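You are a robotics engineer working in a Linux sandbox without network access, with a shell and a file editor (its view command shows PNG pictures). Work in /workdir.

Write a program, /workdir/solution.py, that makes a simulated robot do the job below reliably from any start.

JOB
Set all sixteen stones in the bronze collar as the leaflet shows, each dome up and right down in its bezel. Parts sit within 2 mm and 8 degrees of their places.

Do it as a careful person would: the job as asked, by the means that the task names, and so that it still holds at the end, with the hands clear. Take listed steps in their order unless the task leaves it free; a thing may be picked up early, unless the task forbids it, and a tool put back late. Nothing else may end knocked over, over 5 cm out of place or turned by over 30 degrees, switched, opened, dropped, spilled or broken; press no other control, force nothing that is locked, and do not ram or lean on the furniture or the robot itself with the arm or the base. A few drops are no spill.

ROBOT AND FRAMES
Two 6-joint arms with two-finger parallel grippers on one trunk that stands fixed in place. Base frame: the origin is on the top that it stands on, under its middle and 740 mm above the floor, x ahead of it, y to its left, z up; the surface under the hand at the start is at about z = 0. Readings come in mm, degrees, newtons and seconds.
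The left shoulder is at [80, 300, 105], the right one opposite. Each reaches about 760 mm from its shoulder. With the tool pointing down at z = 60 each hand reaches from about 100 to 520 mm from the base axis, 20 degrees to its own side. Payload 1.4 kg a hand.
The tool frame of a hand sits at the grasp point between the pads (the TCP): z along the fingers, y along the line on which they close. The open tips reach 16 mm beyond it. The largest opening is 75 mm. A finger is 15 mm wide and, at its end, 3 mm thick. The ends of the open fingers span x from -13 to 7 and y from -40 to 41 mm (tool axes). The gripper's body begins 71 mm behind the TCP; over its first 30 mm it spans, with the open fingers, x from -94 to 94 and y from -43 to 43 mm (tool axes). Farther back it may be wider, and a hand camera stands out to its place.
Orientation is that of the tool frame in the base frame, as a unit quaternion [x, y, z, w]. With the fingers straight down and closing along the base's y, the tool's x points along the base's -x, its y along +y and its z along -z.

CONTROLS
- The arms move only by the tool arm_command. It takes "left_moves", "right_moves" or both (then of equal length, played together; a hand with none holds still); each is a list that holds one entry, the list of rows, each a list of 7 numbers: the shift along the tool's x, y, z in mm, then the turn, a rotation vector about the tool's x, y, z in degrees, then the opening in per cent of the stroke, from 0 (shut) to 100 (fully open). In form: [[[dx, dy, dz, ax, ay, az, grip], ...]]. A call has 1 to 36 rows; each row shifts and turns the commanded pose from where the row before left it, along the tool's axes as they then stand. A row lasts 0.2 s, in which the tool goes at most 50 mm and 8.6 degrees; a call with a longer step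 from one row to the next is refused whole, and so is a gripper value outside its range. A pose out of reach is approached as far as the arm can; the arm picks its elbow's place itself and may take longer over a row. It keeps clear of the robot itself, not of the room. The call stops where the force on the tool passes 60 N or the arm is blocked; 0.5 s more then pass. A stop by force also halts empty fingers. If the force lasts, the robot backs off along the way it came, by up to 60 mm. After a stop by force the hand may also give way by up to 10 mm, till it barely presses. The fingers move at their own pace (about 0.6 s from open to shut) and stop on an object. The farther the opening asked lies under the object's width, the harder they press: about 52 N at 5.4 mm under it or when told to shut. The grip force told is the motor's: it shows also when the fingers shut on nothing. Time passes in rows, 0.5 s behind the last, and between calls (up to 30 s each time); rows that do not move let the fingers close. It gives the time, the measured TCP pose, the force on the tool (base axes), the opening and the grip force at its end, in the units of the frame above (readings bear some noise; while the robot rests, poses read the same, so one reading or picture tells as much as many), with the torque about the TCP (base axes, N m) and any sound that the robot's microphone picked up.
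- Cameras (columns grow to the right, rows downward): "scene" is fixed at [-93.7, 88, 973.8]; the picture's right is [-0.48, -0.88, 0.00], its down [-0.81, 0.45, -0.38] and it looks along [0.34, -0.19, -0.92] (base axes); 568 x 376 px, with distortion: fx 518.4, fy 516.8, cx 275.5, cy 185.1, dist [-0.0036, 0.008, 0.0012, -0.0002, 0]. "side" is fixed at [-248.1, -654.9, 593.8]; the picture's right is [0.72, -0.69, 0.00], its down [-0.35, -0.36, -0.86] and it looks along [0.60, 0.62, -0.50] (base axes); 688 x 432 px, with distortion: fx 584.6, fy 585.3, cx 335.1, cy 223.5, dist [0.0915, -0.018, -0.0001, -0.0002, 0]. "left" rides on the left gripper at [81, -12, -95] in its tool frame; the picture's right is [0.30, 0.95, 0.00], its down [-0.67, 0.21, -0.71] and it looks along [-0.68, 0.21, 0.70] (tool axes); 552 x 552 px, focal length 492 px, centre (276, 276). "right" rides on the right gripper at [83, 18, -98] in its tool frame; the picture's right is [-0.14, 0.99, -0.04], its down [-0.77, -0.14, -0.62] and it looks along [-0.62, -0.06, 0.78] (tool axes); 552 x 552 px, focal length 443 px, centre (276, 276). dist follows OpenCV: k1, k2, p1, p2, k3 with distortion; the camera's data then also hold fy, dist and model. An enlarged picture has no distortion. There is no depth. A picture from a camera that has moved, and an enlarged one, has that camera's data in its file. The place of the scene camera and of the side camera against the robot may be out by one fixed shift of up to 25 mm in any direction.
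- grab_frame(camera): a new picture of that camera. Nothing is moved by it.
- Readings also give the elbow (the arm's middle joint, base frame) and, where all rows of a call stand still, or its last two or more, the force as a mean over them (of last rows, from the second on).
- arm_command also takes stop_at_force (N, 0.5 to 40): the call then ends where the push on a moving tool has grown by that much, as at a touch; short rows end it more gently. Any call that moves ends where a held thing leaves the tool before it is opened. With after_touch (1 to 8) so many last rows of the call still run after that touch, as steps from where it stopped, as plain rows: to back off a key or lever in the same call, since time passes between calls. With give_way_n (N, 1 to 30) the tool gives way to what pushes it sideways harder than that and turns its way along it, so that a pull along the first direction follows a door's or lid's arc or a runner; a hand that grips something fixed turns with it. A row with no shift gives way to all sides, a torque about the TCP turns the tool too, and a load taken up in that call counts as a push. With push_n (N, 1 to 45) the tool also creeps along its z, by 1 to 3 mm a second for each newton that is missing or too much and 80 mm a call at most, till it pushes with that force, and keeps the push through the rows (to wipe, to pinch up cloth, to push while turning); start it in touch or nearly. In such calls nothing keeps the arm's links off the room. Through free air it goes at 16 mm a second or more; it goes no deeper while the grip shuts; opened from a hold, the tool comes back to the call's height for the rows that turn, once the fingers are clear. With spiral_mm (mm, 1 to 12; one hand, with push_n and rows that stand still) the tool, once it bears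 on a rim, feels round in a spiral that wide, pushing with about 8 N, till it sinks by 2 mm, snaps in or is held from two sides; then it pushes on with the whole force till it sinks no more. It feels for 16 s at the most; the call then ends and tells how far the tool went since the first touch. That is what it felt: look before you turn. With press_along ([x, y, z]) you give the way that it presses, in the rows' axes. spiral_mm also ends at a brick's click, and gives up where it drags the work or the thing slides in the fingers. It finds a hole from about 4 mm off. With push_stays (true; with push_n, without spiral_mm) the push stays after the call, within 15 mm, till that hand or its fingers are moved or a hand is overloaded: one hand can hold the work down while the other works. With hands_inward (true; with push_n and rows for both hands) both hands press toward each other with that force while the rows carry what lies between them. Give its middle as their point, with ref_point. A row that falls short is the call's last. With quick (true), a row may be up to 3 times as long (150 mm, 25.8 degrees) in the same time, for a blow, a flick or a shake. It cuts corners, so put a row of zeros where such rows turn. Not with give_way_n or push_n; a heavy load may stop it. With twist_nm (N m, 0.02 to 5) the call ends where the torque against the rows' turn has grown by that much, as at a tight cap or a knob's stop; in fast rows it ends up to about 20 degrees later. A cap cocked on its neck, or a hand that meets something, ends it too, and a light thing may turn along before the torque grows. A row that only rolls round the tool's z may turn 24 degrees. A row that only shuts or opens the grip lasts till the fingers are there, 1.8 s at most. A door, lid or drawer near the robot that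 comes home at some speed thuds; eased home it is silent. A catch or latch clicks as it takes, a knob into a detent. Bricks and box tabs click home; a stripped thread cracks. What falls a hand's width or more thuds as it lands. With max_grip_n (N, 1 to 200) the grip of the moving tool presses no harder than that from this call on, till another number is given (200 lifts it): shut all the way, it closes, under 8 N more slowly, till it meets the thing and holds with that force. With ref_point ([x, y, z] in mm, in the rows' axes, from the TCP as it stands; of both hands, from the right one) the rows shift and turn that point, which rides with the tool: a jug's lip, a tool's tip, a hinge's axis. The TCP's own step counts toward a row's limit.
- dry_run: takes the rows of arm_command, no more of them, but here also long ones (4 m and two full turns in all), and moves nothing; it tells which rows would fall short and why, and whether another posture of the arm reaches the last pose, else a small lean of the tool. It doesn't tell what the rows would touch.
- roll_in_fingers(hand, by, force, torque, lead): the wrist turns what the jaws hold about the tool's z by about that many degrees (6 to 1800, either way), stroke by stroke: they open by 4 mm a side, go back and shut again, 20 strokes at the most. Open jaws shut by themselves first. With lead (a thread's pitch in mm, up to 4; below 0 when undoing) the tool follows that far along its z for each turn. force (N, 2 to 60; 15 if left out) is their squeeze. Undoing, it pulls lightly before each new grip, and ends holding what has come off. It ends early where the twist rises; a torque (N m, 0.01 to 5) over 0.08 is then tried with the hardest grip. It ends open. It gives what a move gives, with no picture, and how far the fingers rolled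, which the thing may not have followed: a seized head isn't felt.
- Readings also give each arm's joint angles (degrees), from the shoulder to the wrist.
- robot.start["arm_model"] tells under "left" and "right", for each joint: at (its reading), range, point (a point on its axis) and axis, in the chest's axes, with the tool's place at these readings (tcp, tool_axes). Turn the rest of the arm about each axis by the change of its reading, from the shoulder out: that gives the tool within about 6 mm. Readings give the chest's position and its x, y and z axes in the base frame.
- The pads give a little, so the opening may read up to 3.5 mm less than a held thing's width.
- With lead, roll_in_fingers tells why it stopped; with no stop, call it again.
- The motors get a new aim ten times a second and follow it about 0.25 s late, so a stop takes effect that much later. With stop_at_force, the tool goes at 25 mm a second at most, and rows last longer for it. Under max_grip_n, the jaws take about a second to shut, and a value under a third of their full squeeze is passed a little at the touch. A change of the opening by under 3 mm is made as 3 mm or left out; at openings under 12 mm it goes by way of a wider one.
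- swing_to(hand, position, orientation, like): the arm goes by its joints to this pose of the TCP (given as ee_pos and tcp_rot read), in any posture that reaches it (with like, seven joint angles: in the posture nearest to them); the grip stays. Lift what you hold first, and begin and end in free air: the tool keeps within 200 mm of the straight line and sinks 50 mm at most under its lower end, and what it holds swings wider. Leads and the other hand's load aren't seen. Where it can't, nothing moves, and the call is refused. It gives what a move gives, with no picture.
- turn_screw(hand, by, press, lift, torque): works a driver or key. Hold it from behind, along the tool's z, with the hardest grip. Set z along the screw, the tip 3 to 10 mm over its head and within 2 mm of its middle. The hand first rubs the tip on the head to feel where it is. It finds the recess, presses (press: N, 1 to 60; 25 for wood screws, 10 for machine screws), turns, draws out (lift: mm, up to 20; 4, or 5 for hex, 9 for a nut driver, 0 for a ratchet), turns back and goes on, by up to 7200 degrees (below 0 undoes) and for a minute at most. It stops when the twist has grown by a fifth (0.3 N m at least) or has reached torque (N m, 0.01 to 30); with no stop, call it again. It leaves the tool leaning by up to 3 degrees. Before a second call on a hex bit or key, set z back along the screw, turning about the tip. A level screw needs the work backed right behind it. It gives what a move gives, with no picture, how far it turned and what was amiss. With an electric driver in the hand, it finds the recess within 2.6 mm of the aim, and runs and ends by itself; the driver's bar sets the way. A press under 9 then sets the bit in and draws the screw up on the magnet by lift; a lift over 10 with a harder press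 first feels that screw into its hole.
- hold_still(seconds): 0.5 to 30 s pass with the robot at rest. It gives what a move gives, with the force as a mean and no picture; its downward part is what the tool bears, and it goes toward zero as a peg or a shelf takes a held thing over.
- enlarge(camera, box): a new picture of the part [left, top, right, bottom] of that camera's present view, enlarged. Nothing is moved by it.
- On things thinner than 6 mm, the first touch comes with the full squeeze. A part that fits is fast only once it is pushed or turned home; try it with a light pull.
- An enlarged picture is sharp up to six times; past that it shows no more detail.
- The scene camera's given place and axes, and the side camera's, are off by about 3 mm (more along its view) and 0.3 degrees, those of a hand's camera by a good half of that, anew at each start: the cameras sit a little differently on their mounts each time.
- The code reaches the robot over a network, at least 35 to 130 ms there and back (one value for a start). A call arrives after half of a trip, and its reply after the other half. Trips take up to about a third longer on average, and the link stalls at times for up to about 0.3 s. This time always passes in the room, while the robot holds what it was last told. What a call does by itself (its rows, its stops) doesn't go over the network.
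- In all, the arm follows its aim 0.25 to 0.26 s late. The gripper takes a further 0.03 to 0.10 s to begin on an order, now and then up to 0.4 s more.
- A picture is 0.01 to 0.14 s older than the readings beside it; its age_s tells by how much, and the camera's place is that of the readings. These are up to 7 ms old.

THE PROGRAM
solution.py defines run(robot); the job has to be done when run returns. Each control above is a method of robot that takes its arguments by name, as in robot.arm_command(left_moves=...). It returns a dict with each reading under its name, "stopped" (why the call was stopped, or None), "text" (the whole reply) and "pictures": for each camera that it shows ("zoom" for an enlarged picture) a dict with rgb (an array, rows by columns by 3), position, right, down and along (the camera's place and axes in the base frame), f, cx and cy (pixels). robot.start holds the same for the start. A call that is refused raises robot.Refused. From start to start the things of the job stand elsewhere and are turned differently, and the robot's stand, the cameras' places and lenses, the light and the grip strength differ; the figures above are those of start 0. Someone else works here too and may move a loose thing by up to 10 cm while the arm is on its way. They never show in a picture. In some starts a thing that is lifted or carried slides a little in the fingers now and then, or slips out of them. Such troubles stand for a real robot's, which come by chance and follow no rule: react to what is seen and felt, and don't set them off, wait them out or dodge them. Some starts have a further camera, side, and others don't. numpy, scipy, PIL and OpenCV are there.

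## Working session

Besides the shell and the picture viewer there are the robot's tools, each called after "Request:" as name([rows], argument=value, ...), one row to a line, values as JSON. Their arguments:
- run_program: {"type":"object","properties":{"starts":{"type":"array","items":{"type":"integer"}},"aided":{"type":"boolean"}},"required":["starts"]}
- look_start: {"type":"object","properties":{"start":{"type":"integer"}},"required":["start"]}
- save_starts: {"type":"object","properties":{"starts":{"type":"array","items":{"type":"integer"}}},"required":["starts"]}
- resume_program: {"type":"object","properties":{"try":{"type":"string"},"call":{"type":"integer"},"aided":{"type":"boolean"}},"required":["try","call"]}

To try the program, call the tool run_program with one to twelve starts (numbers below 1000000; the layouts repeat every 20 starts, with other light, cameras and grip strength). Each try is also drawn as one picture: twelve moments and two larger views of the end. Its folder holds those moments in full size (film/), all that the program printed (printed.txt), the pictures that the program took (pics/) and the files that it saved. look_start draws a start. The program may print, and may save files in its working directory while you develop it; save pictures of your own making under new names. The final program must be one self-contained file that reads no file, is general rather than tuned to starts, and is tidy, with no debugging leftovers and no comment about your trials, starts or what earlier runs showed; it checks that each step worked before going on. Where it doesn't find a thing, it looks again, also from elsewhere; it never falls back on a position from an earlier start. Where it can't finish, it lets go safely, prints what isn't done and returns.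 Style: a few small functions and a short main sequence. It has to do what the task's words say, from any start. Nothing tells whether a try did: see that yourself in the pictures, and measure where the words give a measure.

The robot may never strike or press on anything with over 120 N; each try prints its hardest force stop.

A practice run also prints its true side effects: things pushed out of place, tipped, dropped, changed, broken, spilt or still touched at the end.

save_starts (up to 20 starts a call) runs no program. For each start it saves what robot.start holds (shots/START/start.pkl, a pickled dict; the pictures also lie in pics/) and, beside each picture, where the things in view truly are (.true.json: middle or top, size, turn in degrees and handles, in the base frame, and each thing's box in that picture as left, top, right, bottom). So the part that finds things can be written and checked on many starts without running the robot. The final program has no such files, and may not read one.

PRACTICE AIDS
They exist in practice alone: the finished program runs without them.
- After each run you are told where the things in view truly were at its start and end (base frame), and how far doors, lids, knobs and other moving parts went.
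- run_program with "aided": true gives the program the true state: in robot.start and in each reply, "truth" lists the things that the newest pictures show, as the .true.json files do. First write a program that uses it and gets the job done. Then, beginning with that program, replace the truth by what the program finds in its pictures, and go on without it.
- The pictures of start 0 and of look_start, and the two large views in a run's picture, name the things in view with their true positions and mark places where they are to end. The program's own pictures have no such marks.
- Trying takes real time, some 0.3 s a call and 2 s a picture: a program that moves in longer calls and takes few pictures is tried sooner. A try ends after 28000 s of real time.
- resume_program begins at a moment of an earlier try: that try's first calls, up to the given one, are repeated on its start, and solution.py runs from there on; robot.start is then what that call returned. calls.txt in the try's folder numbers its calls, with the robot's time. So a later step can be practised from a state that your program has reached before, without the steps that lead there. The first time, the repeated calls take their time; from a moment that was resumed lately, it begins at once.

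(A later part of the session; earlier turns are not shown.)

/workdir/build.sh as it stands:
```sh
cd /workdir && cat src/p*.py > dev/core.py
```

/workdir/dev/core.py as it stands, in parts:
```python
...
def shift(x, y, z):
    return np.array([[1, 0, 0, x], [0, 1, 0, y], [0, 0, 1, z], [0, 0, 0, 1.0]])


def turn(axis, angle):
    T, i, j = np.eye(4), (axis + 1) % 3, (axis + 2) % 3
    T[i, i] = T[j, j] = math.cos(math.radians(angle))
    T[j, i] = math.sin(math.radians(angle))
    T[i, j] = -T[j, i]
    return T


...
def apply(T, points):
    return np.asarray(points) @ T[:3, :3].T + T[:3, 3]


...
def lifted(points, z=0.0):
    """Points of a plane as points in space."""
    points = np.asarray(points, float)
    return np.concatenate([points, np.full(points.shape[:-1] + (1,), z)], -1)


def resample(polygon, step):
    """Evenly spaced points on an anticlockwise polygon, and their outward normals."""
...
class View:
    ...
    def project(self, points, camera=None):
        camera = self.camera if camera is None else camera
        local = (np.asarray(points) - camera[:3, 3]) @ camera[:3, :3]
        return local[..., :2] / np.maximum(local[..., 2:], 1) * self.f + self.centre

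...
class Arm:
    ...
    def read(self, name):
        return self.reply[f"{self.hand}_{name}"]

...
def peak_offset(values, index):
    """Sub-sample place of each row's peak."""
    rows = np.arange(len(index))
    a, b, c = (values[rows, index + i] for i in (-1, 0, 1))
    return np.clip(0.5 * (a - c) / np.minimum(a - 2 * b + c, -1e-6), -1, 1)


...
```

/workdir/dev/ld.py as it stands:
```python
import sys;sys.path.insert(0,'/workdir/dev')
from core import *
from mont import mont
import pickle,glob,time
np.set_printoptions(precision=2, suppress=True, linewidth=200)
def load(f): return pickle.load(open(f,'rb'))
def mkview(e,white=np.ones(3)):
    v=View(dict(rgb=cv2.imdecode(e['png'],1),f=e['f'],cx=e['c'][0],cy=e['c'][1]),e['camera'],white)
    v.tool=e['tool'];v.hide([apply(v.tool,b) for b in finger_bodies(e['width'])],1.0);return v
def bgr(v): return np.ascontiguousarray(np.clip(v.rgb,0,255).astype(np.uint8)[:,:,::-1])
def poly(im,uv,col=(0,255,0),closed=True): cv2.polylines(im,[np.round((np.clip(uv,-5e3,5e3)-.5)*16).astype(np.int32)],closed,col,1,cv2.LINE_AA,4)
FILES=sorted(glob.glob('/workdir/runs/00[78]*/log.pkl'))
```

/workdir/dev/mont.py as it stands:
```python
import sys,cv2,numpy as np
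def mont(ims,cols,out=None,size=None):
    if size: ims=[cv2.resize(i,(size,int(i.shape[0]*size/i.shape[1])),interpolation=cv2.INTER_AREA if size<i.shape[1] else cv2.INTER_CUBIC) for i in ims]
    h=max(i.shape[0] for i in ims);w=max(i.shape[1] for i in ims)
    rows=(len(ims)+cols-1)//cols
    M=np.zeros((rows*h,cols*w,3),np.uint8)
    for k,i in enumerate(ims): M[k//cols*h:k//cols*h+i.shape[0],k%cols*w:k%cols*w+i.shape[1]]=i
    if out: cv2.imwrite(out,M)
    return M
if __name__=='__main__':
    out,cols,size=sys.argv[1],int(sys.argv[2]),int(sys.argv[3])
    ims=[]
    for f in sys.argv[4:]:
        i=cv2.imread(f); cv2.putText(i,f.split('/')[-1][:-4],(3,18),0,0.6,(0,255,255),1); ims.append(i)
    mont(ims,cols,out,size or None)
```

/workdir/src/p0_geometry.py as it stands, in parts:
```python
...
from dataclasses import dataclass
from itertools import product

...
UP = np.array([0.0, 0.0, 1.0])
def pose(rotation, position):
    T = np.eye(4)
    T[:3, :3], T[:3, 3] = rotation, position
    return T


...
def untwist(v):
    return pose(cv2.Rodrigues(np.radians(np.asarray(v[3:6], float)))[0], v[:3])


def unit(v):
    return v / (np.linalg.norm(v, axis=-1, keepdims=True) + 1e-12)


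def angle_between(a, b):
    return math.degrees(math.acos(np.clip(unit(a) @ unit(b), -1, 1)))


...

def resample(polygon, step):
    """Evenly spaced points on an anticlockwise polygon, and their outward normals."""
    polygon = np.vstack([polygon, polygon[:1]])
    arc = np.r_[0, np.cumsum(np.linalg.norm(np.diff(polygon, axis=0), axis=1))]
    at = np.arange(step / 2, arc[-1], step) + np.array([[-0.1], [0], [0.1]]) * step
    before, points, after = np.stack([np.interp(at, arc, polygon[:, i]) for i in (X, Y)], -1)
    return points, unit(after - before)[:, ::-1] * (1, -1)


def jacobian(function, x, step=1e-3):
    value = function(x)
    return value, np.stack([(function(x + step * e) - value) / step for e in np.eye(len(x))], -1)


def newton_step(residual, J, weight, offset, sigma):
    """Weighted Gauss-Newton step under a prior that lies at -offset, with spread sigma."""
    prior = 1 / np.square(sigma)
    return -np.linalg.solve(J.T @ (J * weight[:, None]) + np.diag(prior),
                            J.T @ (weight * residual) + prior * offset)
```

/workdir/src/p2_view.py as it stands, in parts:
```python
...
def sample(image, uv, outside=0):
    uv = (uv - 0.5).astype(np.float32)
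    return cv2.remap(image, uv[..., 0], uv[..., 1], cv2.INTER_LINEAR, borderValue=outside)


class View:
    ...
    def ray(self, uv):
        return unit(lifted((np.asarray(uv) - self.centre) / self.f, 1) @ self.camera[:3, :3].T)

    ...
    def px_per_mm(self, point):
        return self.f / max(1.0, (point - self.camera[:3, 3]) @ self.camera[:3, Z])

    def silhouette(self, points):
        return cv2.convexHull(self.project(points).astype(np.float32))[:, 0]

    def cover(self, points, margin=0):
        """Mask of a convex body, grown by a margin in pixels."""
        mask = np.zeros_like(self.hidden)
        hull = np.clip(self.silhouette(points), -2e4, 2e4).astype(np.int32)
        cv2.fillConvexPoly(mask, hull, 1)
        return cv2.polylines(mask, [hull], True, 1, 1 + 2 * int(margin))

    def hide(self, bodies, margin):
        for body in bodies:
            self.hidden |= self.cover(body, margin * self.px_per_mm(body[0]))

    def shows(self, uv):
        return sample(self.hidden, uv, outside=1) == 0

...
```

View /workdir/out/m.png

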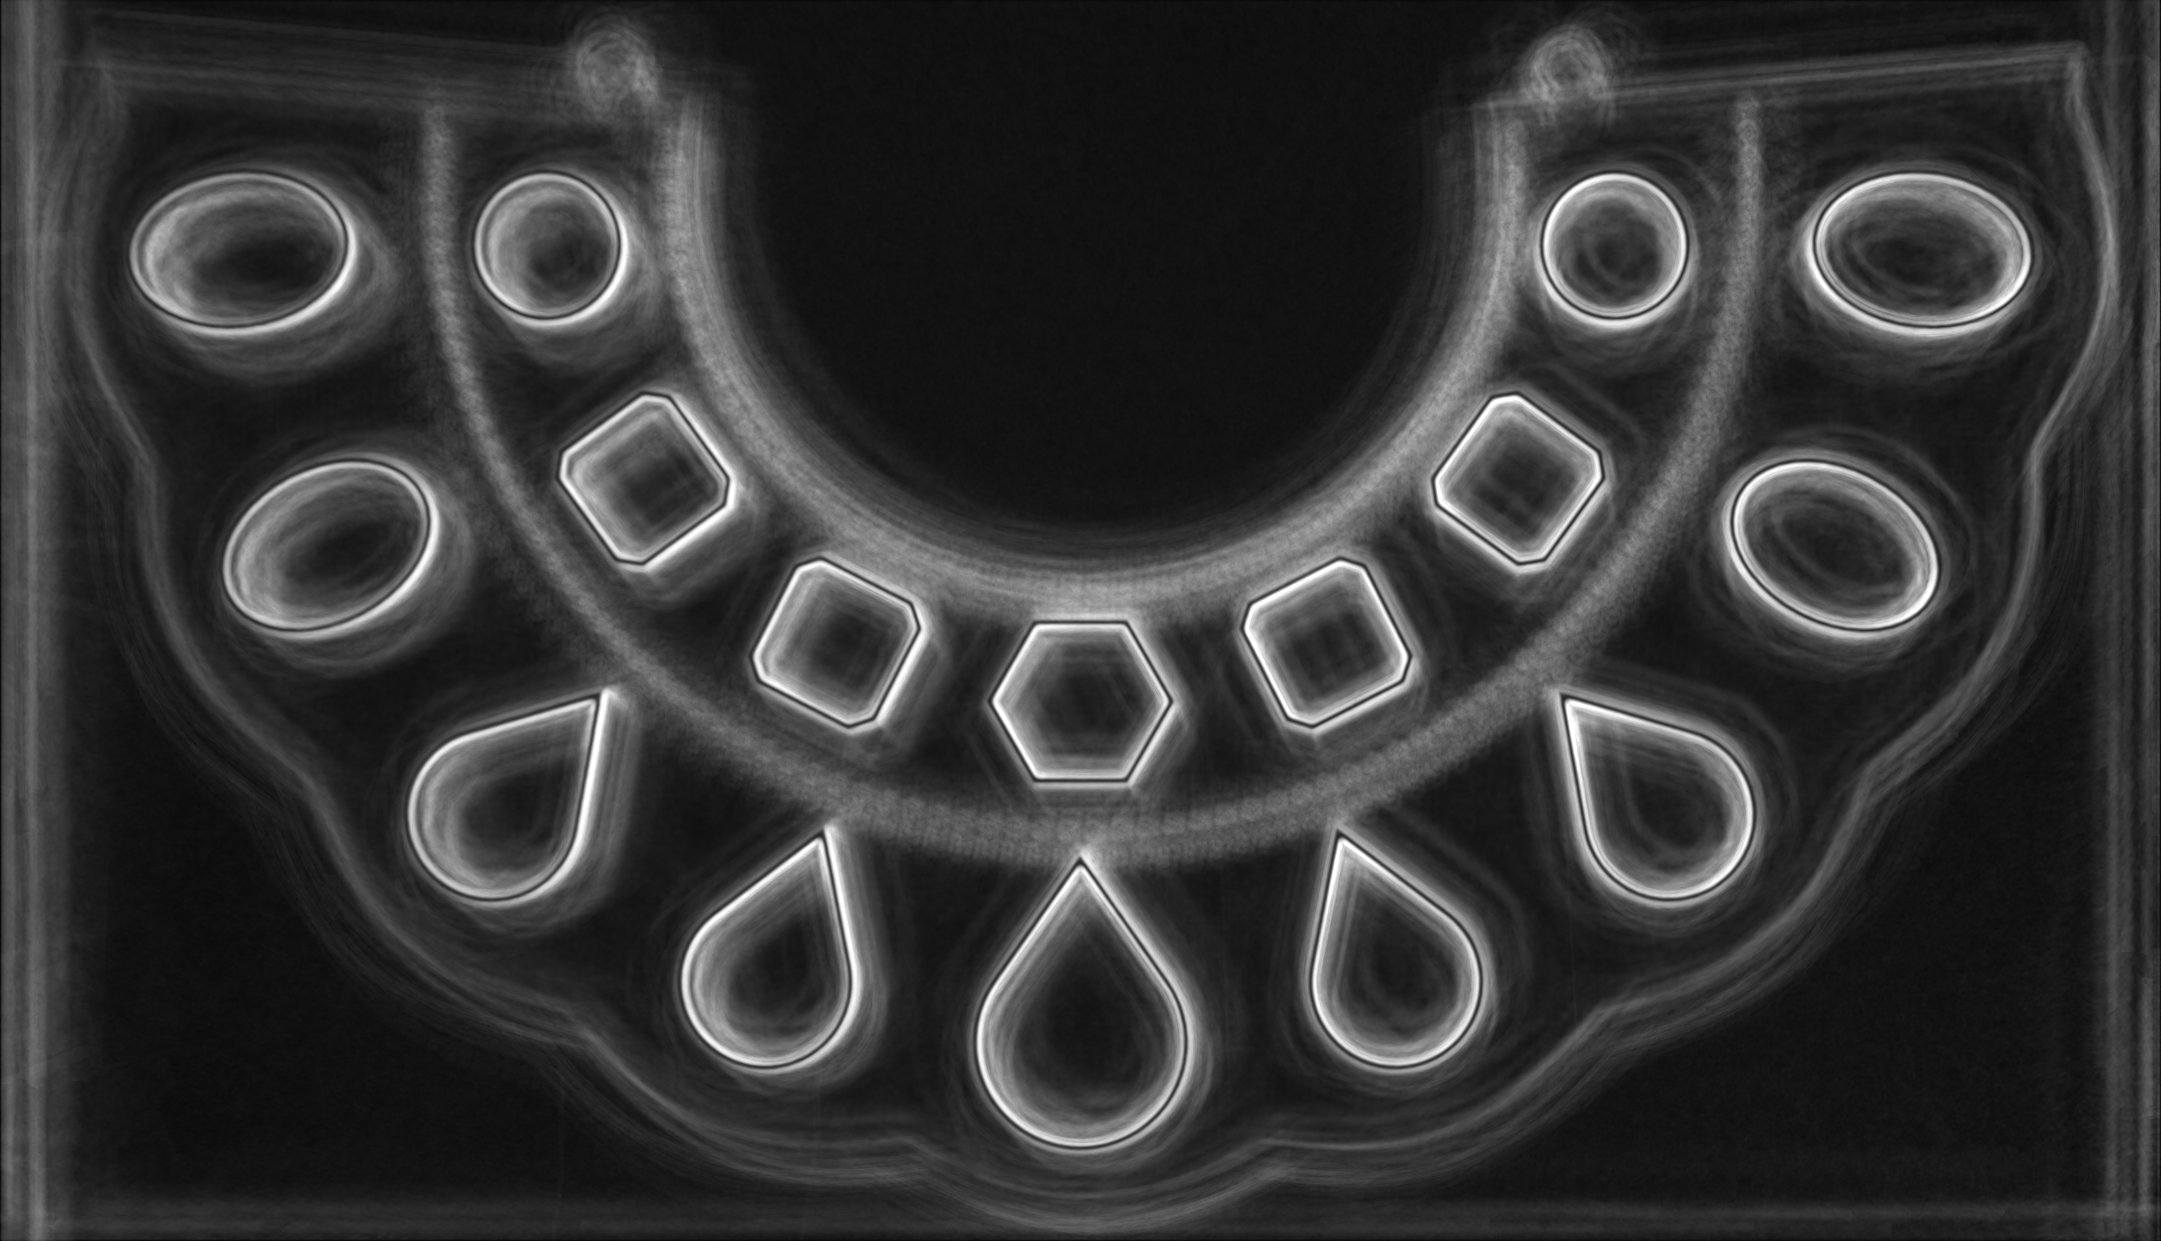

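```bash
cd /workdir && cat > dev/t8.py <<'E'
from ld import *
from scipy.optimize import minimize
def ell(w,l): t=np.radians(np.arange(0,360,5));return np.c_[w/2*np.cos(t),l/2*np.sin(t)]
def drop(w,l):
    c=ell(w,w)+(0,w/2-l/2);return cv2.convexHull(np.vstack([c,(0,l/2)]).astype(np.float32))[:,0].astype(float)
def sq(w,c): h=w/2;return np.array([(h,h-c),(h-c,h),(c-h,h),(-h,h-c),(-h,c-h),(c-h,-h),(h-c,-h),(h,c-h)])
def hx(w,_): t=np.radians(np.arange(0,360,60));return np.c_[np.cos(t),np.sin(t)]*w/2/np.cos(np.pi/6)
B=[(hx,19.8,0,67.7,0)]+[(sq,17.3,2.4,67.7,a) for a in(27,-27,54,-54)]+[(ell,18.2,18.2,67.7,a) for a in(81,-81)]+[(drop,26.2,36,105.5,0)]+[(drop,21.2,31,105,a) for a in(21,-21,42,-42)]+[(ell,19.2,27.2,105.3,a) for a in(63,-63,84,-84)]
for h in (4.4,4.8,5.2):
  A=np.load(f'out/A{h}.npy');R=-ndimage.gaussian_laplace(A,2)
  for f,w,l,r,a in B:
    def cost(x):
        p,_=resample(f(x[0],x[1]),.5);p=apply(turn(Z,x[3])@shift(0,-x[2],0)@turn(Z,x[4]),lifted(p))
        return ndimage.map_coordinates(R,[(20-p[:,1])*8,(p[:,0]+135)*8],order=1).mean()*100
    best=min(((cost([w,l,r+dr,a+da,0]),dr,da) for dr in np.arange(-1,1.1,.2) for da in np.arange(-1,1.1,.1)))
    x0=np.array([w,l,r+best[1],a+best[2],0])
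    o=minimize(cost,x0,method='Nelder-Mead',options=dict(initial_simplex=np.vstack([x0,x0+.15*np.eye(5)])))
    if h==4.8: print(f.__name__,o.x,round(o.fun,2))
    else: print(round(o.fun,2),end=' ')
E
python dev/t8.py
```

```text
-2.09 -2.4 -1.9 -2.34 -1.66 -1.91 -1.17 -1.88 -2.07 -1.66 -2.08 -1.29 -1.92 -1.04 -1.76 -0.85 hx [19.79  0.15 67.6  -0.02  0.02] -3.18
sq [17.33  2.37 67.62 27.    0.07] -3.45
sq [ 17.34   2.38  67.62 -27.01  -0.03] -2.99
sq [17.34  2.4  67.62 54.    0.01] -3.4
sq [ 17.35   2.38  67.63 -54.03   0.03] -2.75
ell [18.33 18.31 67.62 81.    0.08] -2.97
ell [ 18.32  18.32  67.64 -81.03  -0.12] -2.23
drop [ 26.42  36.17 105.37  -0.01   0.03] -3.04
drop [ 21.38  30.86 105.26  21.     0.01] -3.17
drop [ 21.39  30.89 105.24 -21.01   0.02] -2.84
drop [ 21.36  30.89 105.24  42.    -0.06] -3.18
drop [ 21.39  30.92 105.24 -42.02   0.  ] -2.41
ell [ 19.35  27.44 105.98  63.    -0.  ] -3.01
ell [ 19.34  27.43 105.97 -63.02   0.12] -2.1
ell [ 19.38  27.43 105.97  83.99  -0.23] -2.66
ell [ 19.35  27.44 106.   -84.01   0.11] -1.7
-2.25 -2.45 -2.05 -2.3 -1.87 -2.13 -1.56 -2.3 -2.31 -2.13 -2.25 -1.74 -2.23 -1.49 -2.05 -1.24 
```

```bash
cd /workdir && cat > dev/t9.py <<'E'
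from ld import *
S={}
for f in FILES:
  d=load(f);W={}
  for e in d['log']:
    if e['tag']=='leaflet':
        v=mkview(e);p=cv2.blur(v.rgb,(3,3)).reshape(-1,3);p=p[p.max(1)<250];m=p.min(1)
        w=np.median(p[m>np.percentile(m,93)],0);W.setdefault(e['hand'],[]).append(w)
  print(f[-22:-8],{h:(np.round(w[0]/w[0].mean(),2),np.round(w[-1]/w[-1].mean(),2),int(w[0].mean())) for h,w in W.items()})
  for e in d['log']:
    if e['tag']=='stone':
        w=W[e['hand']][0];w=w/w.mean()
        v=mkview(e);c=v.project(e['p']).astype(int);p=np.median(v.rgb[c[1]-35:c[1]+35,c[0]-35:c[0]+35].reshape(-1,3),0)
        n=e['truth']['name'].replace('large ','').split()[0]
        S.setdefault(n,[]).append((p,p/w))
for n,l in S.items():
    for k in (0,1):
        h=cv2.cvtColor(np.array([x[k] for x in l],np.float32)[None],cv2.COLOR_RGB2HSV)[0];h[:,0]=(h[:,0]+30)%360-30
        print(n,k,len(l),*np.percentile(h,[2,10,50,90,98],axis=0).T)
print(d['truth'][:2])
E
python dev/t9.py
```

```text
uns/007_start1 {'left': (array([1.09, 1.  , 0.91], dtype=float32), array([1.09, 1.  , 0.91], dtype=float32), 220), 'right': (array([1.09, 1.  , 0.91], dtype=float32), array([1.09, 1.  , 0.91], dtype=float32), 175)}
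uns/008_start0 {'left': (array([1.02, 0.99, 0.99], dtype=float32), array([1.02, 0.99, 0.99], dtype=float32), 212), 'right': (array([1.02, 0.99, 0.99], dtype=float32), array([1.02, 0.99, 0.99], dtype=float32), 235)}
ns/008_start11 {'left': (array([0.9 , 1.07, 1.03], dtype=float32), array([0.9 , 1.07, 1.03], dtype=float32), 191), 'right': (array([1.03, 1.04, 0.93], dtype=float32), array([1.03, 1.04, 0.93], dtype=float32), 204)}
ns/008_start13 {'left': (array([1.09, 1.03, 0.88], dtype=float32), array([1.09, 1.03, 0.88], dtype=float32), 214), 'right': (array([1.09, 1.02, 0.89], dtype=float32), array([1.09, 1.02, 0.89], dtype=float32), 205)}
ns/008_start16 {'left': (array([0.98, 1.01, 1.01], dtype=float32), array([1.03, 1.  , 0.96], dtype=float32), 219), 'right': (array([1.07, 0.99, 0.94], dtype=float32), array([1.01, 1.01, 0.98], dtype=float32), 218)}
ns/008_start17 {'left': (array([1.04, 1.  , 0.96], dtype=float32), array([1.04, 1.  , 0.96], dtype=float32), 178), 'right': (array([1.06, 0.99, 0.94], dtype=float32), array([1.06, 0.99, 0.94], dtype=float32), 230)}
uns/008_start3 {'left': (array([1.08, 1.04, 0.88], dtype=float32), array([1.08, 1.04, 0.88], dtype=float32), 228), 'right': (array([1.06, 1.04, 0.9 ], dtype=float32), array([1.06, 1.04, 0.9 ], dtype=float32), 210)}
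uns/008_start9 {'left': (array([1.08, 0.97, 0.95], dtype=float32), array([1.08, 0.97, 0.95], dtype=float32), 170), 'right': (array([1.03, 0.98, 0.99], dtype=float32), array([1.03, 0.98, 0.99], dtype=float32), 177)}
carnelian 0 32 [ 1.65  4.17 10.65 14.67 15.26] [0.69 0.74 0.81 0.88 0.92] [100.58 122.1  156.5  206.1  235.52]
carnelian 1 32 [ 1.63  4.24 10.02 13.89 14.74] [0.67 0.7  0.8  0.86 0.91] [ 94.12 115.91 150.65 200.79 217.32]
turquoise 0 32 [163.66 165.43 173.02 185.12 187.22] [0.51 0.55 0.62 0.7  0.73] [101.58 110.5  158.   202.8  228.84]
turquoise 1 32 [172.74 175.1  182.04 187.11 188.01] [0.55 0.58 0.64 0.71 0.73] [103.74 115.02 156.92 204.29 231.91]
lapis 0 48 [223.78 225.75 229.61 233.81 236.82] [0.52 0.61 0.7  0.77 0.81] [ 69.32  94.5  147.   200.3  230.06]
lapis 1 48 [226.35 227.64 229.8  233.53 235.18] [0.58 0.64 0.73 0.79 0.83] [ 70.19 100.08 156.38 211.85 230.17]
malachite 0 48 [113.28 115.77 122.47 132.27 135.1 ] [0.46 0.49 0.58 0.67 0.7 ] [ 36.94  52.7   98.   141.3  156.2 ]
malachite 1 48 [121.93 123.94 128.73 135.37 136.86] [0.45 0.51 0.59 0.68 0.71] [ 37.74  53.23  97.37 140.25 153.92]
amber 0 32 [35.6  36.82 40.16 50.53 52.36] [0.63 0.67 0.78 0.91 0.93] [122.06 139.2  189.5  233.7  247.56]
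amber 1 32 [37.72 39.07 41.42 45.37 48.09] [0.59 0.64 0.76 0.89 0.91] [124.72 132.55 180.33 223.16 248.18]
amethyst 0 32 [255.45 264.83 277.56 284.3  289.28] [0.38 0.42 0.5  0.6  0.66] [ 61.58  82.3  139.5  195.7  213.98]
amethyst 1 32 [262.11 265.08 267.15 270.72 272.63] [0.46 0.47 0.54 0.64 0.66] [ 64.37  91.67 146.88 208.3  219.89]
howlite 0 14 [ 19.22  20.    29.12 213.1  312.56] [0.03 0.04 0.12 0.18 0.21] [ 61.62  98.3  177.   246.7  248.48]
howlite 1 14 [-18.07   5.87  31.79 224.64 230.58] [0.01 0.02 0.03 0.06 0.07] [ 58.49  90.97 166.79 239.78 247.71]
[{'name': 'collar setting block', 'centre': [298.0, -95.0, 13.0], 'size': [269.0, 176.0, 33.0], 'yaw': -96.0, 'tilt': 0, 'foot_top_z': [-4.0, 29.0]}, {'name': 'carnelian oval', 'centre': [177.0, -346.0, 11.0], 'size': [15.0, 22.0, 14.0], 'yaw': 141.0, 'tilt': 0, 'foot_top_z': [5.0, 18.0]}]
```

```bash
cd /workdir && cat > src/p1_shapes.py <<'E'
# ---------------------------------------------------------------- the parts, at scale 1

def polar(radius, angle):
    """Collar coordinates: the origin is the middle of the neck, and the collar hangs toward -y."""
    return np.stack([radius * np.sin(np.radians(angle)), -radius * np.cos(np.radians(angle))], -1)


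def collar_outline():
    outer, inner = np.linspace(-96.9, 96.9, 195), np.linspace(99.8, -99.8, 101)
    return np.vstack([polar(124.84 + 4.95 * np.abs(np.cos(np.pi * outer / 21)), outer), polar(51.12, inner)])


COLLAR = collar_outline()
COLLAR_EDGE, COLLAR_NORMAL = map(lifted, resample(COLLAR, 520))
PAD = np.array([(-137, -140), (137, -140), (137, 34), (-137, 34)])
RIM_HEIGHT = 4.8
HALF_HEIGHT, CHAMFER = 7.5, 1.2
DOME = ((1, 4.0), (0.9, 5.2), (0.75, 6.2), (0.5, 7.0), (0.25, 7.4), (0.02, 7.5))


class Cut:
    """A shape of stone about its middle, with the dome toward +z; it looks the same in so many turns."""

    def __init__(self, name, outline, turns):
        self.name, self.outline, self.turns = name, hull(outline), turns
        sides = unit(np.roll(self.outline, -1, 0) - self.outline)[:, ::-1] * (1, -1)
        mitres = sides + np.roll(sides, 1, 0)
        foot = self.outline - CHAMFER * mitres / (mitres * sides).sum(1, keepdims=True)
        self.body = np.vstack([lifted(foot, -HALF_HEIGHT), lifted(self.outline, CHAMFER - HALF_HEIGHT)]
                              + [lifted(self.outline * share, z) for share, z in DOME])


def drop_outline(width, length):
    return np.vstack([(0, length / 2), CIRCLE * width - (0, (length - width) / 2)])


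CIRCLE = polar(0.5, np.arange(0, 360, 10))
HEXAGON = Cut("hexagon", polar(9.5, np.arange(30, 360, 60)), 6)
SQUARE = Cut("square", [np.multiply(c, s) for c in ((7, 5.5), (5.5, 7)) for s in product((1, -1), (1, -1))], 4)
ROUND = Cut("cabochon", CIRCLE * 15, 36)
OVAL = Cut("oval", CIRCLE * (16, 24), 2)
DROP = Cut("drop", drop_outline(18, 26), 1)
LARGE_DROP = Cut("large drop", drop_outline(23, 31.5), 1)

# The leaflet's steps, from the middle of each row outward: cut, radius and angle of the bezels.
STEPS = ((HEXAGON, 67, 0), (SQUARE, 67, 27), (SQUARE, 67, 54), (ROUND, 67, 81), (LARGE_DROP, 105, 0),
         (DROP, 105, 21), (DROP, 105, 42), (OVAL, 105, 63), (OVAL, 105, 84))
# Hue, its spread, and least saturation of the coloured kinds; howlite is white.
KINDS = {"carnelian": (5, 13, 0.55), "amber": (43, 11, 0.56), "malachite": (128, 30, 0.33),
         "turquoise": (181, 22, 0.33), "lapis": (229, 17, 0.42), "amethyst": (275, 26, 0.32)}
HOWLITE = "howlite"


E
python - <<'E'
import re
p='/workdir/src/p0_geometry.py';s=open(p).read()
a=s.index('def resample');b=s.index('def jacobian')
s=s[:a]+'''def hull(points):
    return cv2.convexHull(np.asarray(points, np.float32))[:, 0].astype(float)


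def resample(polygon, count):
    """Evenly spaced points on an anticlockwise polygon, and their outward normals."""
    polygon = np.vstack([polygon, polygon[:1]])
    arc = np.concatenate([[0], np.cumsum(np.linalg.norm(np.diff(polygon[:, :2], axis=0), axis=1))])
    at = (np.arange(count) + np.array([[0.4], [0.5], [0.6]])) * arc[-1] / count
    before, points, after = np.stack([np.interp(at, arc, column) for column in polygon.T], -1)
    return points, unit((after - before)[:, [Y, X]]) * (1, -1)


def ramp(value, zero, one):
    return np.clip((value - zero) / (one - zero), 0, 1)


'''+s[b:]
open(p,'w').write(s)
p='/workdir/src/p2_view.py';s=open(p).read()
a=s.index('    def silhouette');b=s.index('    def hide')
s=s[:a]+'''    def cover(self, points, margin=0):
        """Mask of a convex body, grown by a margin in pixels."""
        corners = np.clip(hull(self.project(points)), -2e4, 2e4).astype(np.int32)
        mask = cv2.fillConvexPoly(np.zeros_like(self.hidden), corners, 1)
        return cv2.polylines(mask, [corners], True, 1, 1 + 2 * int(margin))

'''+s[b:]
open(p,'w').write(s)
E
cat > src/p6_stones.py <<'E'
# ---------------------------------------------------------------- seeing stones

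CELL = 0.7
DIRECTIONS = 24


def likeness(rgb, kind):
    """How well each pixel's colour suits a kind of stone, from 0 to 1."""
    hue, saturation, value = cv2.split(cv2.cvtColor(rgb, cv2.COLOR_RGB2HSV))
    if kind == HOWLITE:
        return ramp(saturation, 0.4, 0.25)
    middle, spread, least = KINDS[kind]
    return (ramp(np.abs((hue - middle + 180) % 360 - 180), 1.2 * spread, 0.8 * spread)
            * ramp(saturation * value / (value + 4), least - 0.08, least + 0.08))


class Sighting:
    """What a close view shows of the outline of a stone of a given kind."""

    def __init__(self, view, kind, point):
        self.view, self.scale = view, view.px_per_mm(point)
        self.like = likeness(cv2.GaussianBlur(view.rgb, (0, 0), 1.5), kind)
        self.contrast = 0.0 if kind == HOWLITE else 0.75
        tone = np.log(view.rgb + 20)
        self.tone = cv2.GaussianBlur(tone, (0, 0), 1.3) - 0.8 * cv2.GaussianBlur(tone, (0, 0), 5)
        grain = np.median(np.linalg.norm(np.diff(self.tone[::4], axis=1), axis=2))
        self.faint = 0.002 + 2.5 * grain

    def evidence(self, slope, inside, outside):
        return slope ** 2 / (slope ** 2 + self.faint ** 2) * (0.25 + 0.75 * inside) * (1 - self.contrast * outside)

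    def outline(self, body, count):
        """Points on a body's silhouette: in the picture, their normals there, and in space."""
        uv = self.view.project(body)
        order = cv2.convexHull(uv.astype(np.float32), returnPoints=False)[:, 0]
        points, normals = resample(np.hstack([uv[order], body[order]]), count)
        return points[:, :2], normals, points[:, 2:]

    def cells(self, uv, normals):
        way = np.round(np.arctan2(normals[:, Y], normals[:, X]) * DIRECTIONS / (2 * np.pi)).astype(int)
        column, row = (uv / (CELL * self.scale)).astype(int).T
        return way % DIRECTIONS, row, column

    @cached_property
    def edge_map(self):
        """Coarse evidence of an outline, by the direction that it faces and by its place."""
        gx, gy = (cv2.Sobel(self.tone, -1, *order, scale=1 / 8) for order in ((1, 0), (0, 1)))
        a, b = (cv2.GaussianBlur(part.sum(2), (0, 0), 1.5)[::2, ::2] for part in (gx * gx - gy * gy, 2 * gx * gy))
        slope = np.sqrt(np.hypot(a, b))
        sharp = (slope > 0.6 * self.faint) & (self.view.hidden[::2, ::2] == 0)
        uv, angle = 2 * np.argwhere(sharp)[:, ::-1] + 0.5, np.arctan2(b, a)[sharp] / 2
        edges = np.zeros((DIRECTIONS, *(np.array(self.like.shape) / (CELL * self.scale) + 1).astype(int)), np.float32)
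        for sign in (1, -1):
            normals = sign * np.column_stack([np.cos(angle), np.sin(angle)])
            inside, outside = (ndimage.map_coordinates(self.like, (uv + normals * out * self.scale).T[::-1], order=0)
                               for out in (-0.8, 0.7))
            np.maximum.at(edges, self.cells(uv, normals), self.evidence(slope[sharp], inside, outside))
        return (edges + ndimage.maximum_filter(edges, (3, 1, 1), mode="wrap")
                + 2 * ndimage.maximum_filter(edges, 3, mode="wrap")) / 4

    def scan(self, bodies, middle, offsets):
        """Coarse scores of each body at each offset."""
        moves = (self.view.project(middle + offsets) - self.view.project(middle)) / (CELL * self.scale)
        reach = int(np.abs(moves).max()) + 1
        padded = np.pad((255 * self.edge_map).astype(np.uint8), ((0, 0), (reach, reach), (reach, reach)))
        windows = np.lib.stride_tricks.sliding_window_view(padded, (2 * reach + 1,) * 2, (1, 2))
        columns, rows = np.round(moves + reach).astype(int).T
        scores = np.zeros((len(bodies), len(offsets)), np.uint16)
        for score, body in zip(scores, bodies):
            uv, normals, _ = self.outline(body, 40)
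            uv = np.clip(uv, 0, np.array(self.like.shape[::-1]) - 1)
            score += windows[self.cells(uv, normals)].sum(0, dtype=np.uint16)[rows, columns] // 4
        return scores

    def edges(self, uv, normals, reach):
        """Across an outline: how far off the best edge lies, in mm, and how good it is."""
        steps = np.arange(-reach - 0.8, reach + 0.81, 0.08)
        lines = uv[:, None] + normals[:, None] * steps[:, None] * self.scale
        along = normals[:, None, ::-1] * (-1, 1) * self.scale
        tone = sum(sample(self.tone, lines + along * aside) for aside in (-0.35, 0, 0.35)) / 3
        slope = np.linalg.norm(tone[:, 11:-9] - tone[:, 9:-11], axis=2) / (0.16 * self.scale)
        like, steps = sample(self.like, lines), steps[10:-10]
        score = self.evidence(slope, np.maximum(like[:, :-20], like[:, 5:-15]), like[:, 16:-4])
        score *= (1 - 0.7 * (steps / reach) ** 2) * (slope >= ndimage.maximum_filter1d(slope, 9))
        best = np.clip(score.argmax(1), 1, len(steps) - 2)
        shown = self.view.shows(lines[:, [6, -7]]).all(1)
        return steps[best] + 0.08 * peak_offset(slope, best), score.max(1) * shown, shown


@dataclass
class Fit:
    pose: np.ndarray
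    score: float


def refine(sightings, body, start, sigma, slack=0.6, reaches=(1.6, 1.2, 0.8, 0.48, 0.48, 0.32)):
    """Fit a body's outlines to the edges; sigma is the doubt about its pose, slack that about each view."""
    state, spread = np.zeros(6 + 2 * len(sightings)), np.r_[sigma, [slack] * 2 * len(sightings)]
    for reach in reaches:
        placed, rows, misses, goods, seen = start @ untwist(state), [], [], [], 0
        for i, sighting in zip(range(6, len(state), 2), sightings):
            uv, normals, points = sighting.outline(apply(placed, body), 80)
            miss, good, shown = sighting.edges(uv + state[i:i + 2] * sighting.scale, normals, reach)
            view, J = sighting.view, np.zeros((len(uv), len(state)))
            outward = unit(view.ray(uv + normals) - view.ray(uv)) @ start[:3, :3]
            J[:, :3], J[:, 3:6] = outward, np.radians(np.cross((points - placed[:3, 3]) @ start[:3, :3], outward))
            J[:, i:i + 2] = normals
            rows.append(J), misses.append(miss), goods.append(good)
            seen += shown.sum()
        J, miss, good = map(np.concatenate, (rows, misses, goods))
        left = miss
        for softness in (reach / 2, reach / 4, reach / 4):
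            step = newton_step(-miss, J, 10 * good / (1 + (left / softness) ** 2) ** 2, state, spread)
            left = miss - J @ step
        state = state + step
    score = (good * np.exp(-0.5 * (left / 0.13) ** 2)).sum() / max(seen, 1)
    return Fit(start @ untwist(state), score - 0.01 * np.mean(np.square(state[6:] / slack)))


def orientations(cut, tilts, step):
    """Rotations that cover these tilts, about a step apart."""
    spins = np.linspace(0, 360 / cut.turns, math.ceil(360 / cut.turns / step), endpoint=False)
    return [turn(Z, swing) @ turn(Y, tilt) @ turn(Z, spin) for tilt in tilts for spin in spins for swing in
            np.linspace(0, 360, max(1, round(360 * math.sin(math.radians(tilt)) / step)), endpoint=False)]


def search(sightings, body, rotations, middle, span, count):
    """The likeliest poses of a body near a point, refined, the best first."""
    offsets = np.array(list(product(*(np.arange(-half, half + 0.1, 1.0) for half in span))))
    bodies = [apply(rotation, body) + middle for rotation in rotations]
    scores = sum(sighting.scan(bodies, middle, offsets) for sighting in sightings)
    starts = [shift(*middle + offsets[scores[i].argmax()]) @ rotations[i] for i in np.argsort(scores.max(1))[-count:]]
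    return sorted((refine(sightings, body, start, (5, 5, 5, 20, 20, 20)) for start in starts), key=lambda f: -f.score)


E
sed -i 's/^from itertools import product/from functools import cached_property\nfrom itertools import product/' src/p0_geometry.py
sh build.sh
cat >> dev/ld.py <<'E'
CUTS=[LARGE_DROP,HEXAGON,SQUARE,ROUND,OVAL,DROP]
def cutof(n): return LARGE_DROP if 'large' in n else next(c for c in CUTS if n.endswith(c.name))
def kindof(n): return n.replace('large ','').split()[0]
def whites(d):
    W={}
    for e in d['log']:
        if e['tag']=='leaflet' and e['hand'] not in W:
            v=mkview(e);p=cv2.blur(v.rgb,(3,3)).reshape(-1,3);p=p[p.max(1)<250];m=p.min(1)
            w=np.median(p[m>np.percentile(m,93)],0);W[e['hand']]=w/w.mean()
    return W
def stones_of(d):
    W=whites(d);G={}
    for e in d['log']:
        if e['tag']=='stone': G.setdefault(tuple(e['truth']['centre']),[]).append(e)
    for es in G.values():
        yield es[0]['truth'],es[0]['p'],[mkview(e,W[e['hand']]) for e in es]
def draw(v,body,T,size=200,r=20,txt=None):
    im=bgr(v);poly(im,hull(v.project(apply(T,body))),(255,0,255));poly(im,v.project(apply(T,[(0,0,0),(0,0,14)])),(0,255,255))
    c=v.project(T[:3,3]);k=size/(2*r*v.px_per_mm(T[:3,3]))
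    im=cv2.warpAffine(cv2.GaussianBlur(im,(0,0),max(.01,.4/k)),np.array([[k,0,size/2-k*c[0]],[0,k,size/2-k*c[1]]]),(size,size))
    if txt: cv2.putText(im,txt,(2,12),0,.42,(0,255,255),1)
    return im
E
cat > dev/t10.py <<'E'
from ld import *
ims=[];R=[]
for f in FILES:
  d=load(f);s=d['scale']*1.0093
  for t,p,vs in stones_of(d):
    cut=cutof(t['name']);t0=time.time()
    S=[Sighting(v,kindof(t['name']),p) for v in vs];body=cut.body*s
    a=search(S,body,orientations(cut,[0],8),p,(8,8,7),2)[0];t1=time.time()
    b=a
    if t['tilt']>5 or cut is HEXAGON:
        fs=search(S,body,orientations(cut,np.arange(0,181,18),18),a.pose[:3,3],(4,4,4),24);b=fs[0]
        alt=next((g for g in fs if angle_between(g.pose[:3,2],b.pose[:3,2])>25),None)
        print(f[-10:-8],t['name'],t['tilt'],'up %.2f best %.2f tilt %.0f alt %.2f'%(a.score,b.score,angle_between(b.pose[:3,2],UP),alt.score if alt else 0),b.pose[:3,3]-p,'%.1f %.1f'%(t1-t0,time.time()-t1))
        ims+=[draw(v,body,b.pose,txt='%d %.0f %.2f'%(t['tilt'],angle_between(b.pose[:3,2],UP),b.score)) for v in vs]
    R.append((f,t,b))
pickle.dump(R,open('out/fits.pkl','wb'))
for c in CUTS: print(c.name,np.percentile([b.score for f,t,b in R if cutof(t['name']) is c],[0,10,50,90]))
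mont(ims,8,'out/m.png')
E
python dev/t10.py
```

```text
t1 turquoise drop 90 up 0.23 best 0.73 tilt 89 alt 0.52 [-4.51  2.38  2.67] 0.1 0.7
t1 amethyst oval 36 up 0.38 best 0.70 tilt 36 alt 0.69 [0.97 0.2  1.03] 0.1 0.4
t1 malachite drop 31 up 0.34 best 0.70 tilt 30 alt 0.58 [1.28 0.97 0.5 ] 0.1 0.7
t1 howlite hexagon 0 up 0.79 best 0.79 tilt 1 alt 0.76 [0.39 1.13 1.65] 0.1 0.3
t0 malachite drop 180 up 0.58 best 0.61 tilt 178 alt 0.59 [ 1.04 -2.42  2.8 ] 0.1 0.7
t0 howlite hexagon 0 up 0.78 best 0.79 tilt 178 alt 0.78 [ 0.71 -1.95  0.74] 0.1 0.3
11 carnelian oval 140 up 0.28 best 0.64 tilt 140 alt 0.61 [-1.04 -0.7   1.78] 0.1 0.5
11 malachite cabochon 90 up 0.41 best 0.55 tilt 88 alt 0.52 [-0.64  0.36  1.72] 0.1 0.2
11 howlite hexagon 0 up 0.68 best 0.71 tilt 180 alt 0.68 [-1.34 -0.87 -1.15] 0.1 0.3
13 lapis square 90 up 0.58 best 0.75 tilt 91 alt 0.63 [-0.64  0.93  0.92] 0.1 0.3
16 large lapis drop 27 up 0.81 best 0.82 tilt 27 alt 0.82 [3.76 1.07 1.3 ] 0.1 0.8
16 lapis square 90 up 0.45 best 0.71 tilt 90 alt 0.60 [3.73 0.48 0.81] 0.1 0.3
16 lapis square 180 up 0.59 best 0.56 tilt 91 alt 0.54 [-0.95  0.01  0.63] 0.1 0.3
16 howlite hexagon 0 up 0.81 best 0.81 tilt 180 alt 0.81 [-0.99  0.66 -0.64] 0.1 0.3
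17 lapis square 90 up 0.52 best 0.59 tilt 91 alt 0.51 [-2.39  0.72  2.5 ] 0.1 0.3
17 malachite cabochon 90 up 0.37 best 0.72 tilt 91 alt 0.55 [ 0.99 -1.44  3.32] 0.1 0.2
17 howlite hexagon 0 up 0.79 best 0.80 tilt 1 alt 0.76 [ 2.25 -1.78  3.01] 0.1 0.3
t3 amber square 90 up 0.45 best 0.72 tilt 89 alt 0.63 [-0.67  1.39  2.38] 0.1 0.3
t3 howlite hexagon 90 up 0.37 best 0.84 tilt 90 alt 0.58 [ 1.65 -2.3   1.36] 0.1 0.3
t9 large lapis drop 39 up 0.42 best 0.78 tilt 39 alt 0.77 [-0.42  2.79  2.16] 0.1 0.7
t9 lapis square 90 up 0.40 best 0.68 tilt 133 alt 0.67 [1.38 3.14 2.62] 0.1 0.3
t9 lapis square 90 up 0.61 best 0.70 tilt 90 alt 0.67 [2.66 1.2  1.27] 0.1 0.3
t9 howlite hexagon 0 up 0.67 best 0.70 tilt 179 alt 0.68 [2.72 0.66 0.16] 0.1 0.3
large drop [0.52 0.54 0.66 0.79]
hexagon [0.7  0.71 0.79 0.82]
square [0.42 0.51 0.6  0.7 ]
cabochon [0.42 0.5  0.57 0.68]
oval [0.46 0.51 0.61 0.7 ]
drop [0.42 0.52 0.64 0.73]
```

View /workdir/out/m.png

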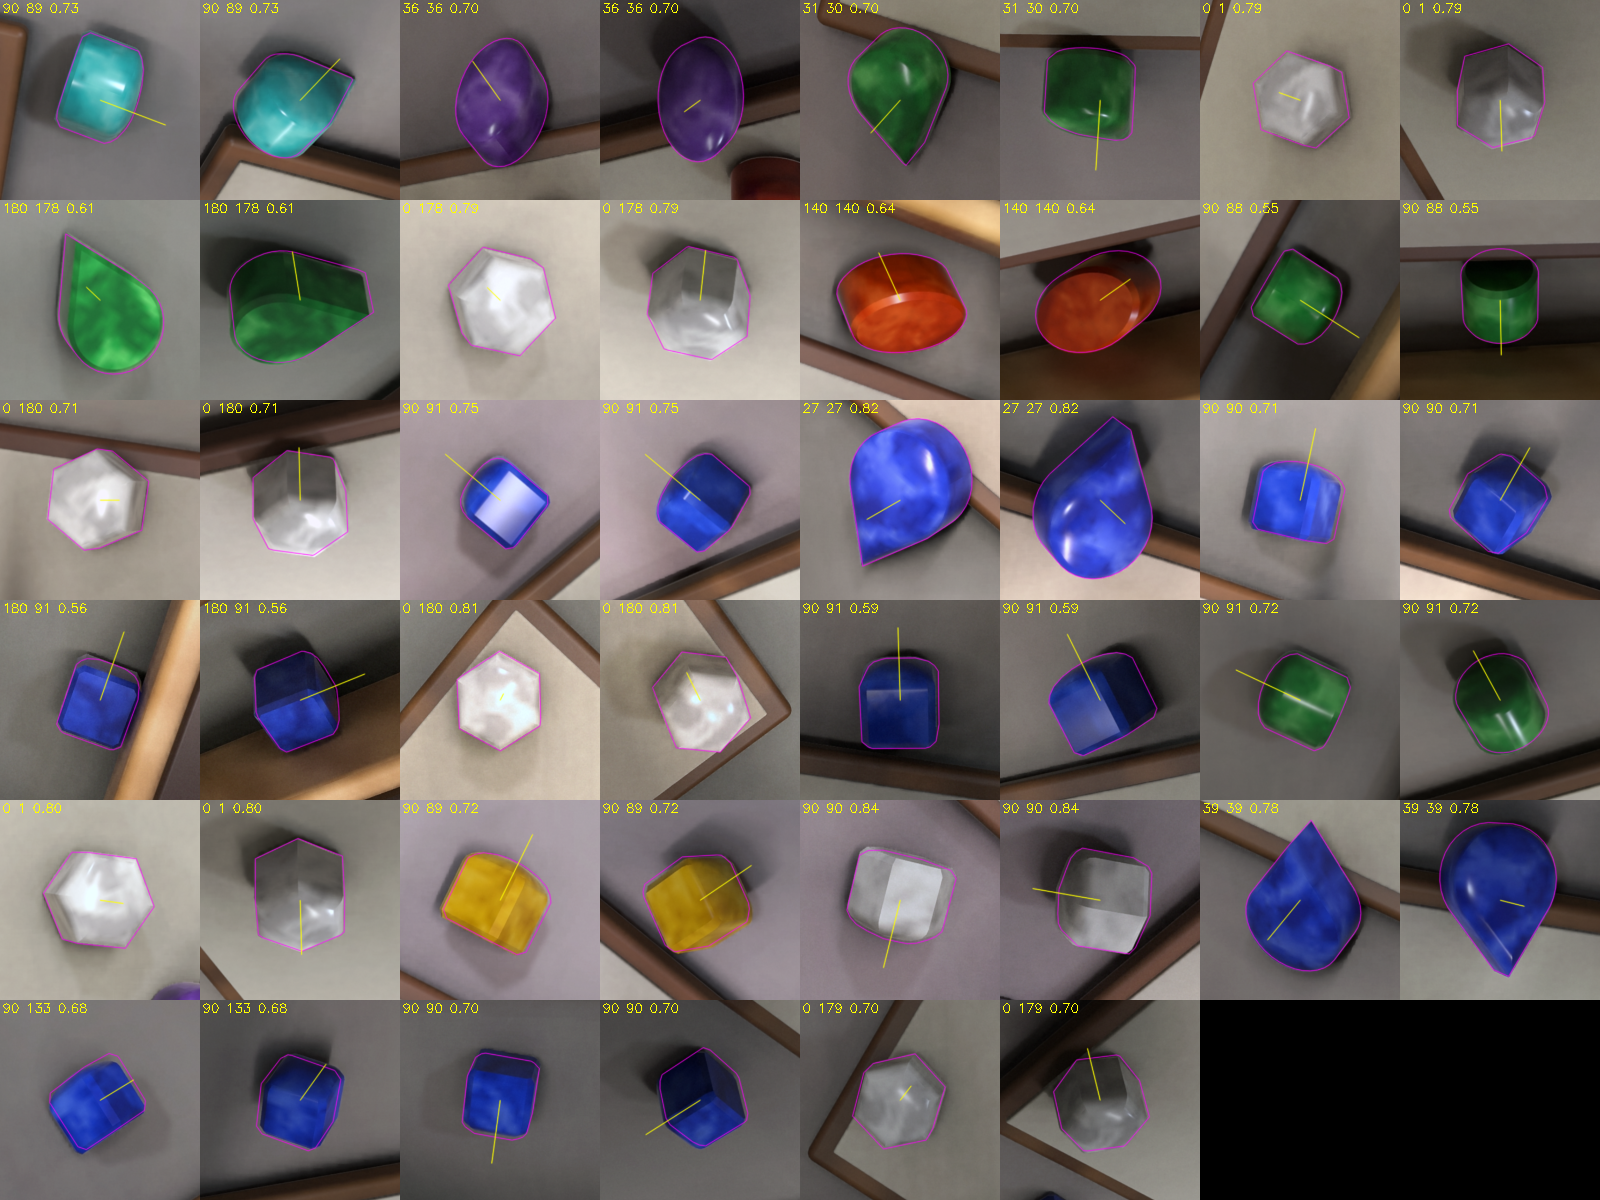

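```bash
cd /workdir && cat > dev/t11.py <<'E'
from ld import *
import core
R=load('out/fits.pkl');ims=[]
want={('t1','turquoise drop'),('16','lapis square'),('17','malachite cabochon'),('t3','howlite hexagon'),('t3','amber square'),('t0','malachite drop'),('16','large lapis drop')}
i=0
for f in FILES:
  d=load(f);s=d['scale']*1.0093
  for t,p,vs in stones_of(d):
    b=R[i][2];i+=1
    if (f[-10:-8],t['name']) in want and t['tilt']>5:
        v=vs[0];cut=cutof(t['name']);T=b.pose;size=520
        c=v.project(T[:3,3]);k=size/(2*(11+.25*cut.outline[:,1].max()**2/8)*v.px_per_mm(T[:3,3]))
        im=cv2.warpAffine(bgr(v),np.array([[k,0,size/2-k*(c[0]-.5)],[0,k,size/2-k*(c[1]-.5)]]),(size,size),flags=cv2.INTER_CUBIC)
        for q in resample(hull(v.project(apply(T,cut.body*s))),90)[0]: cv2.circle(im,tuple(np.round((q-c)*k+size/2).astype(int)),1,(255,0,255),-1)
        ims.append(im)
mont(ims,3,'out/m.png')
E
python dev/t11.py
```

```text
(no output)
```

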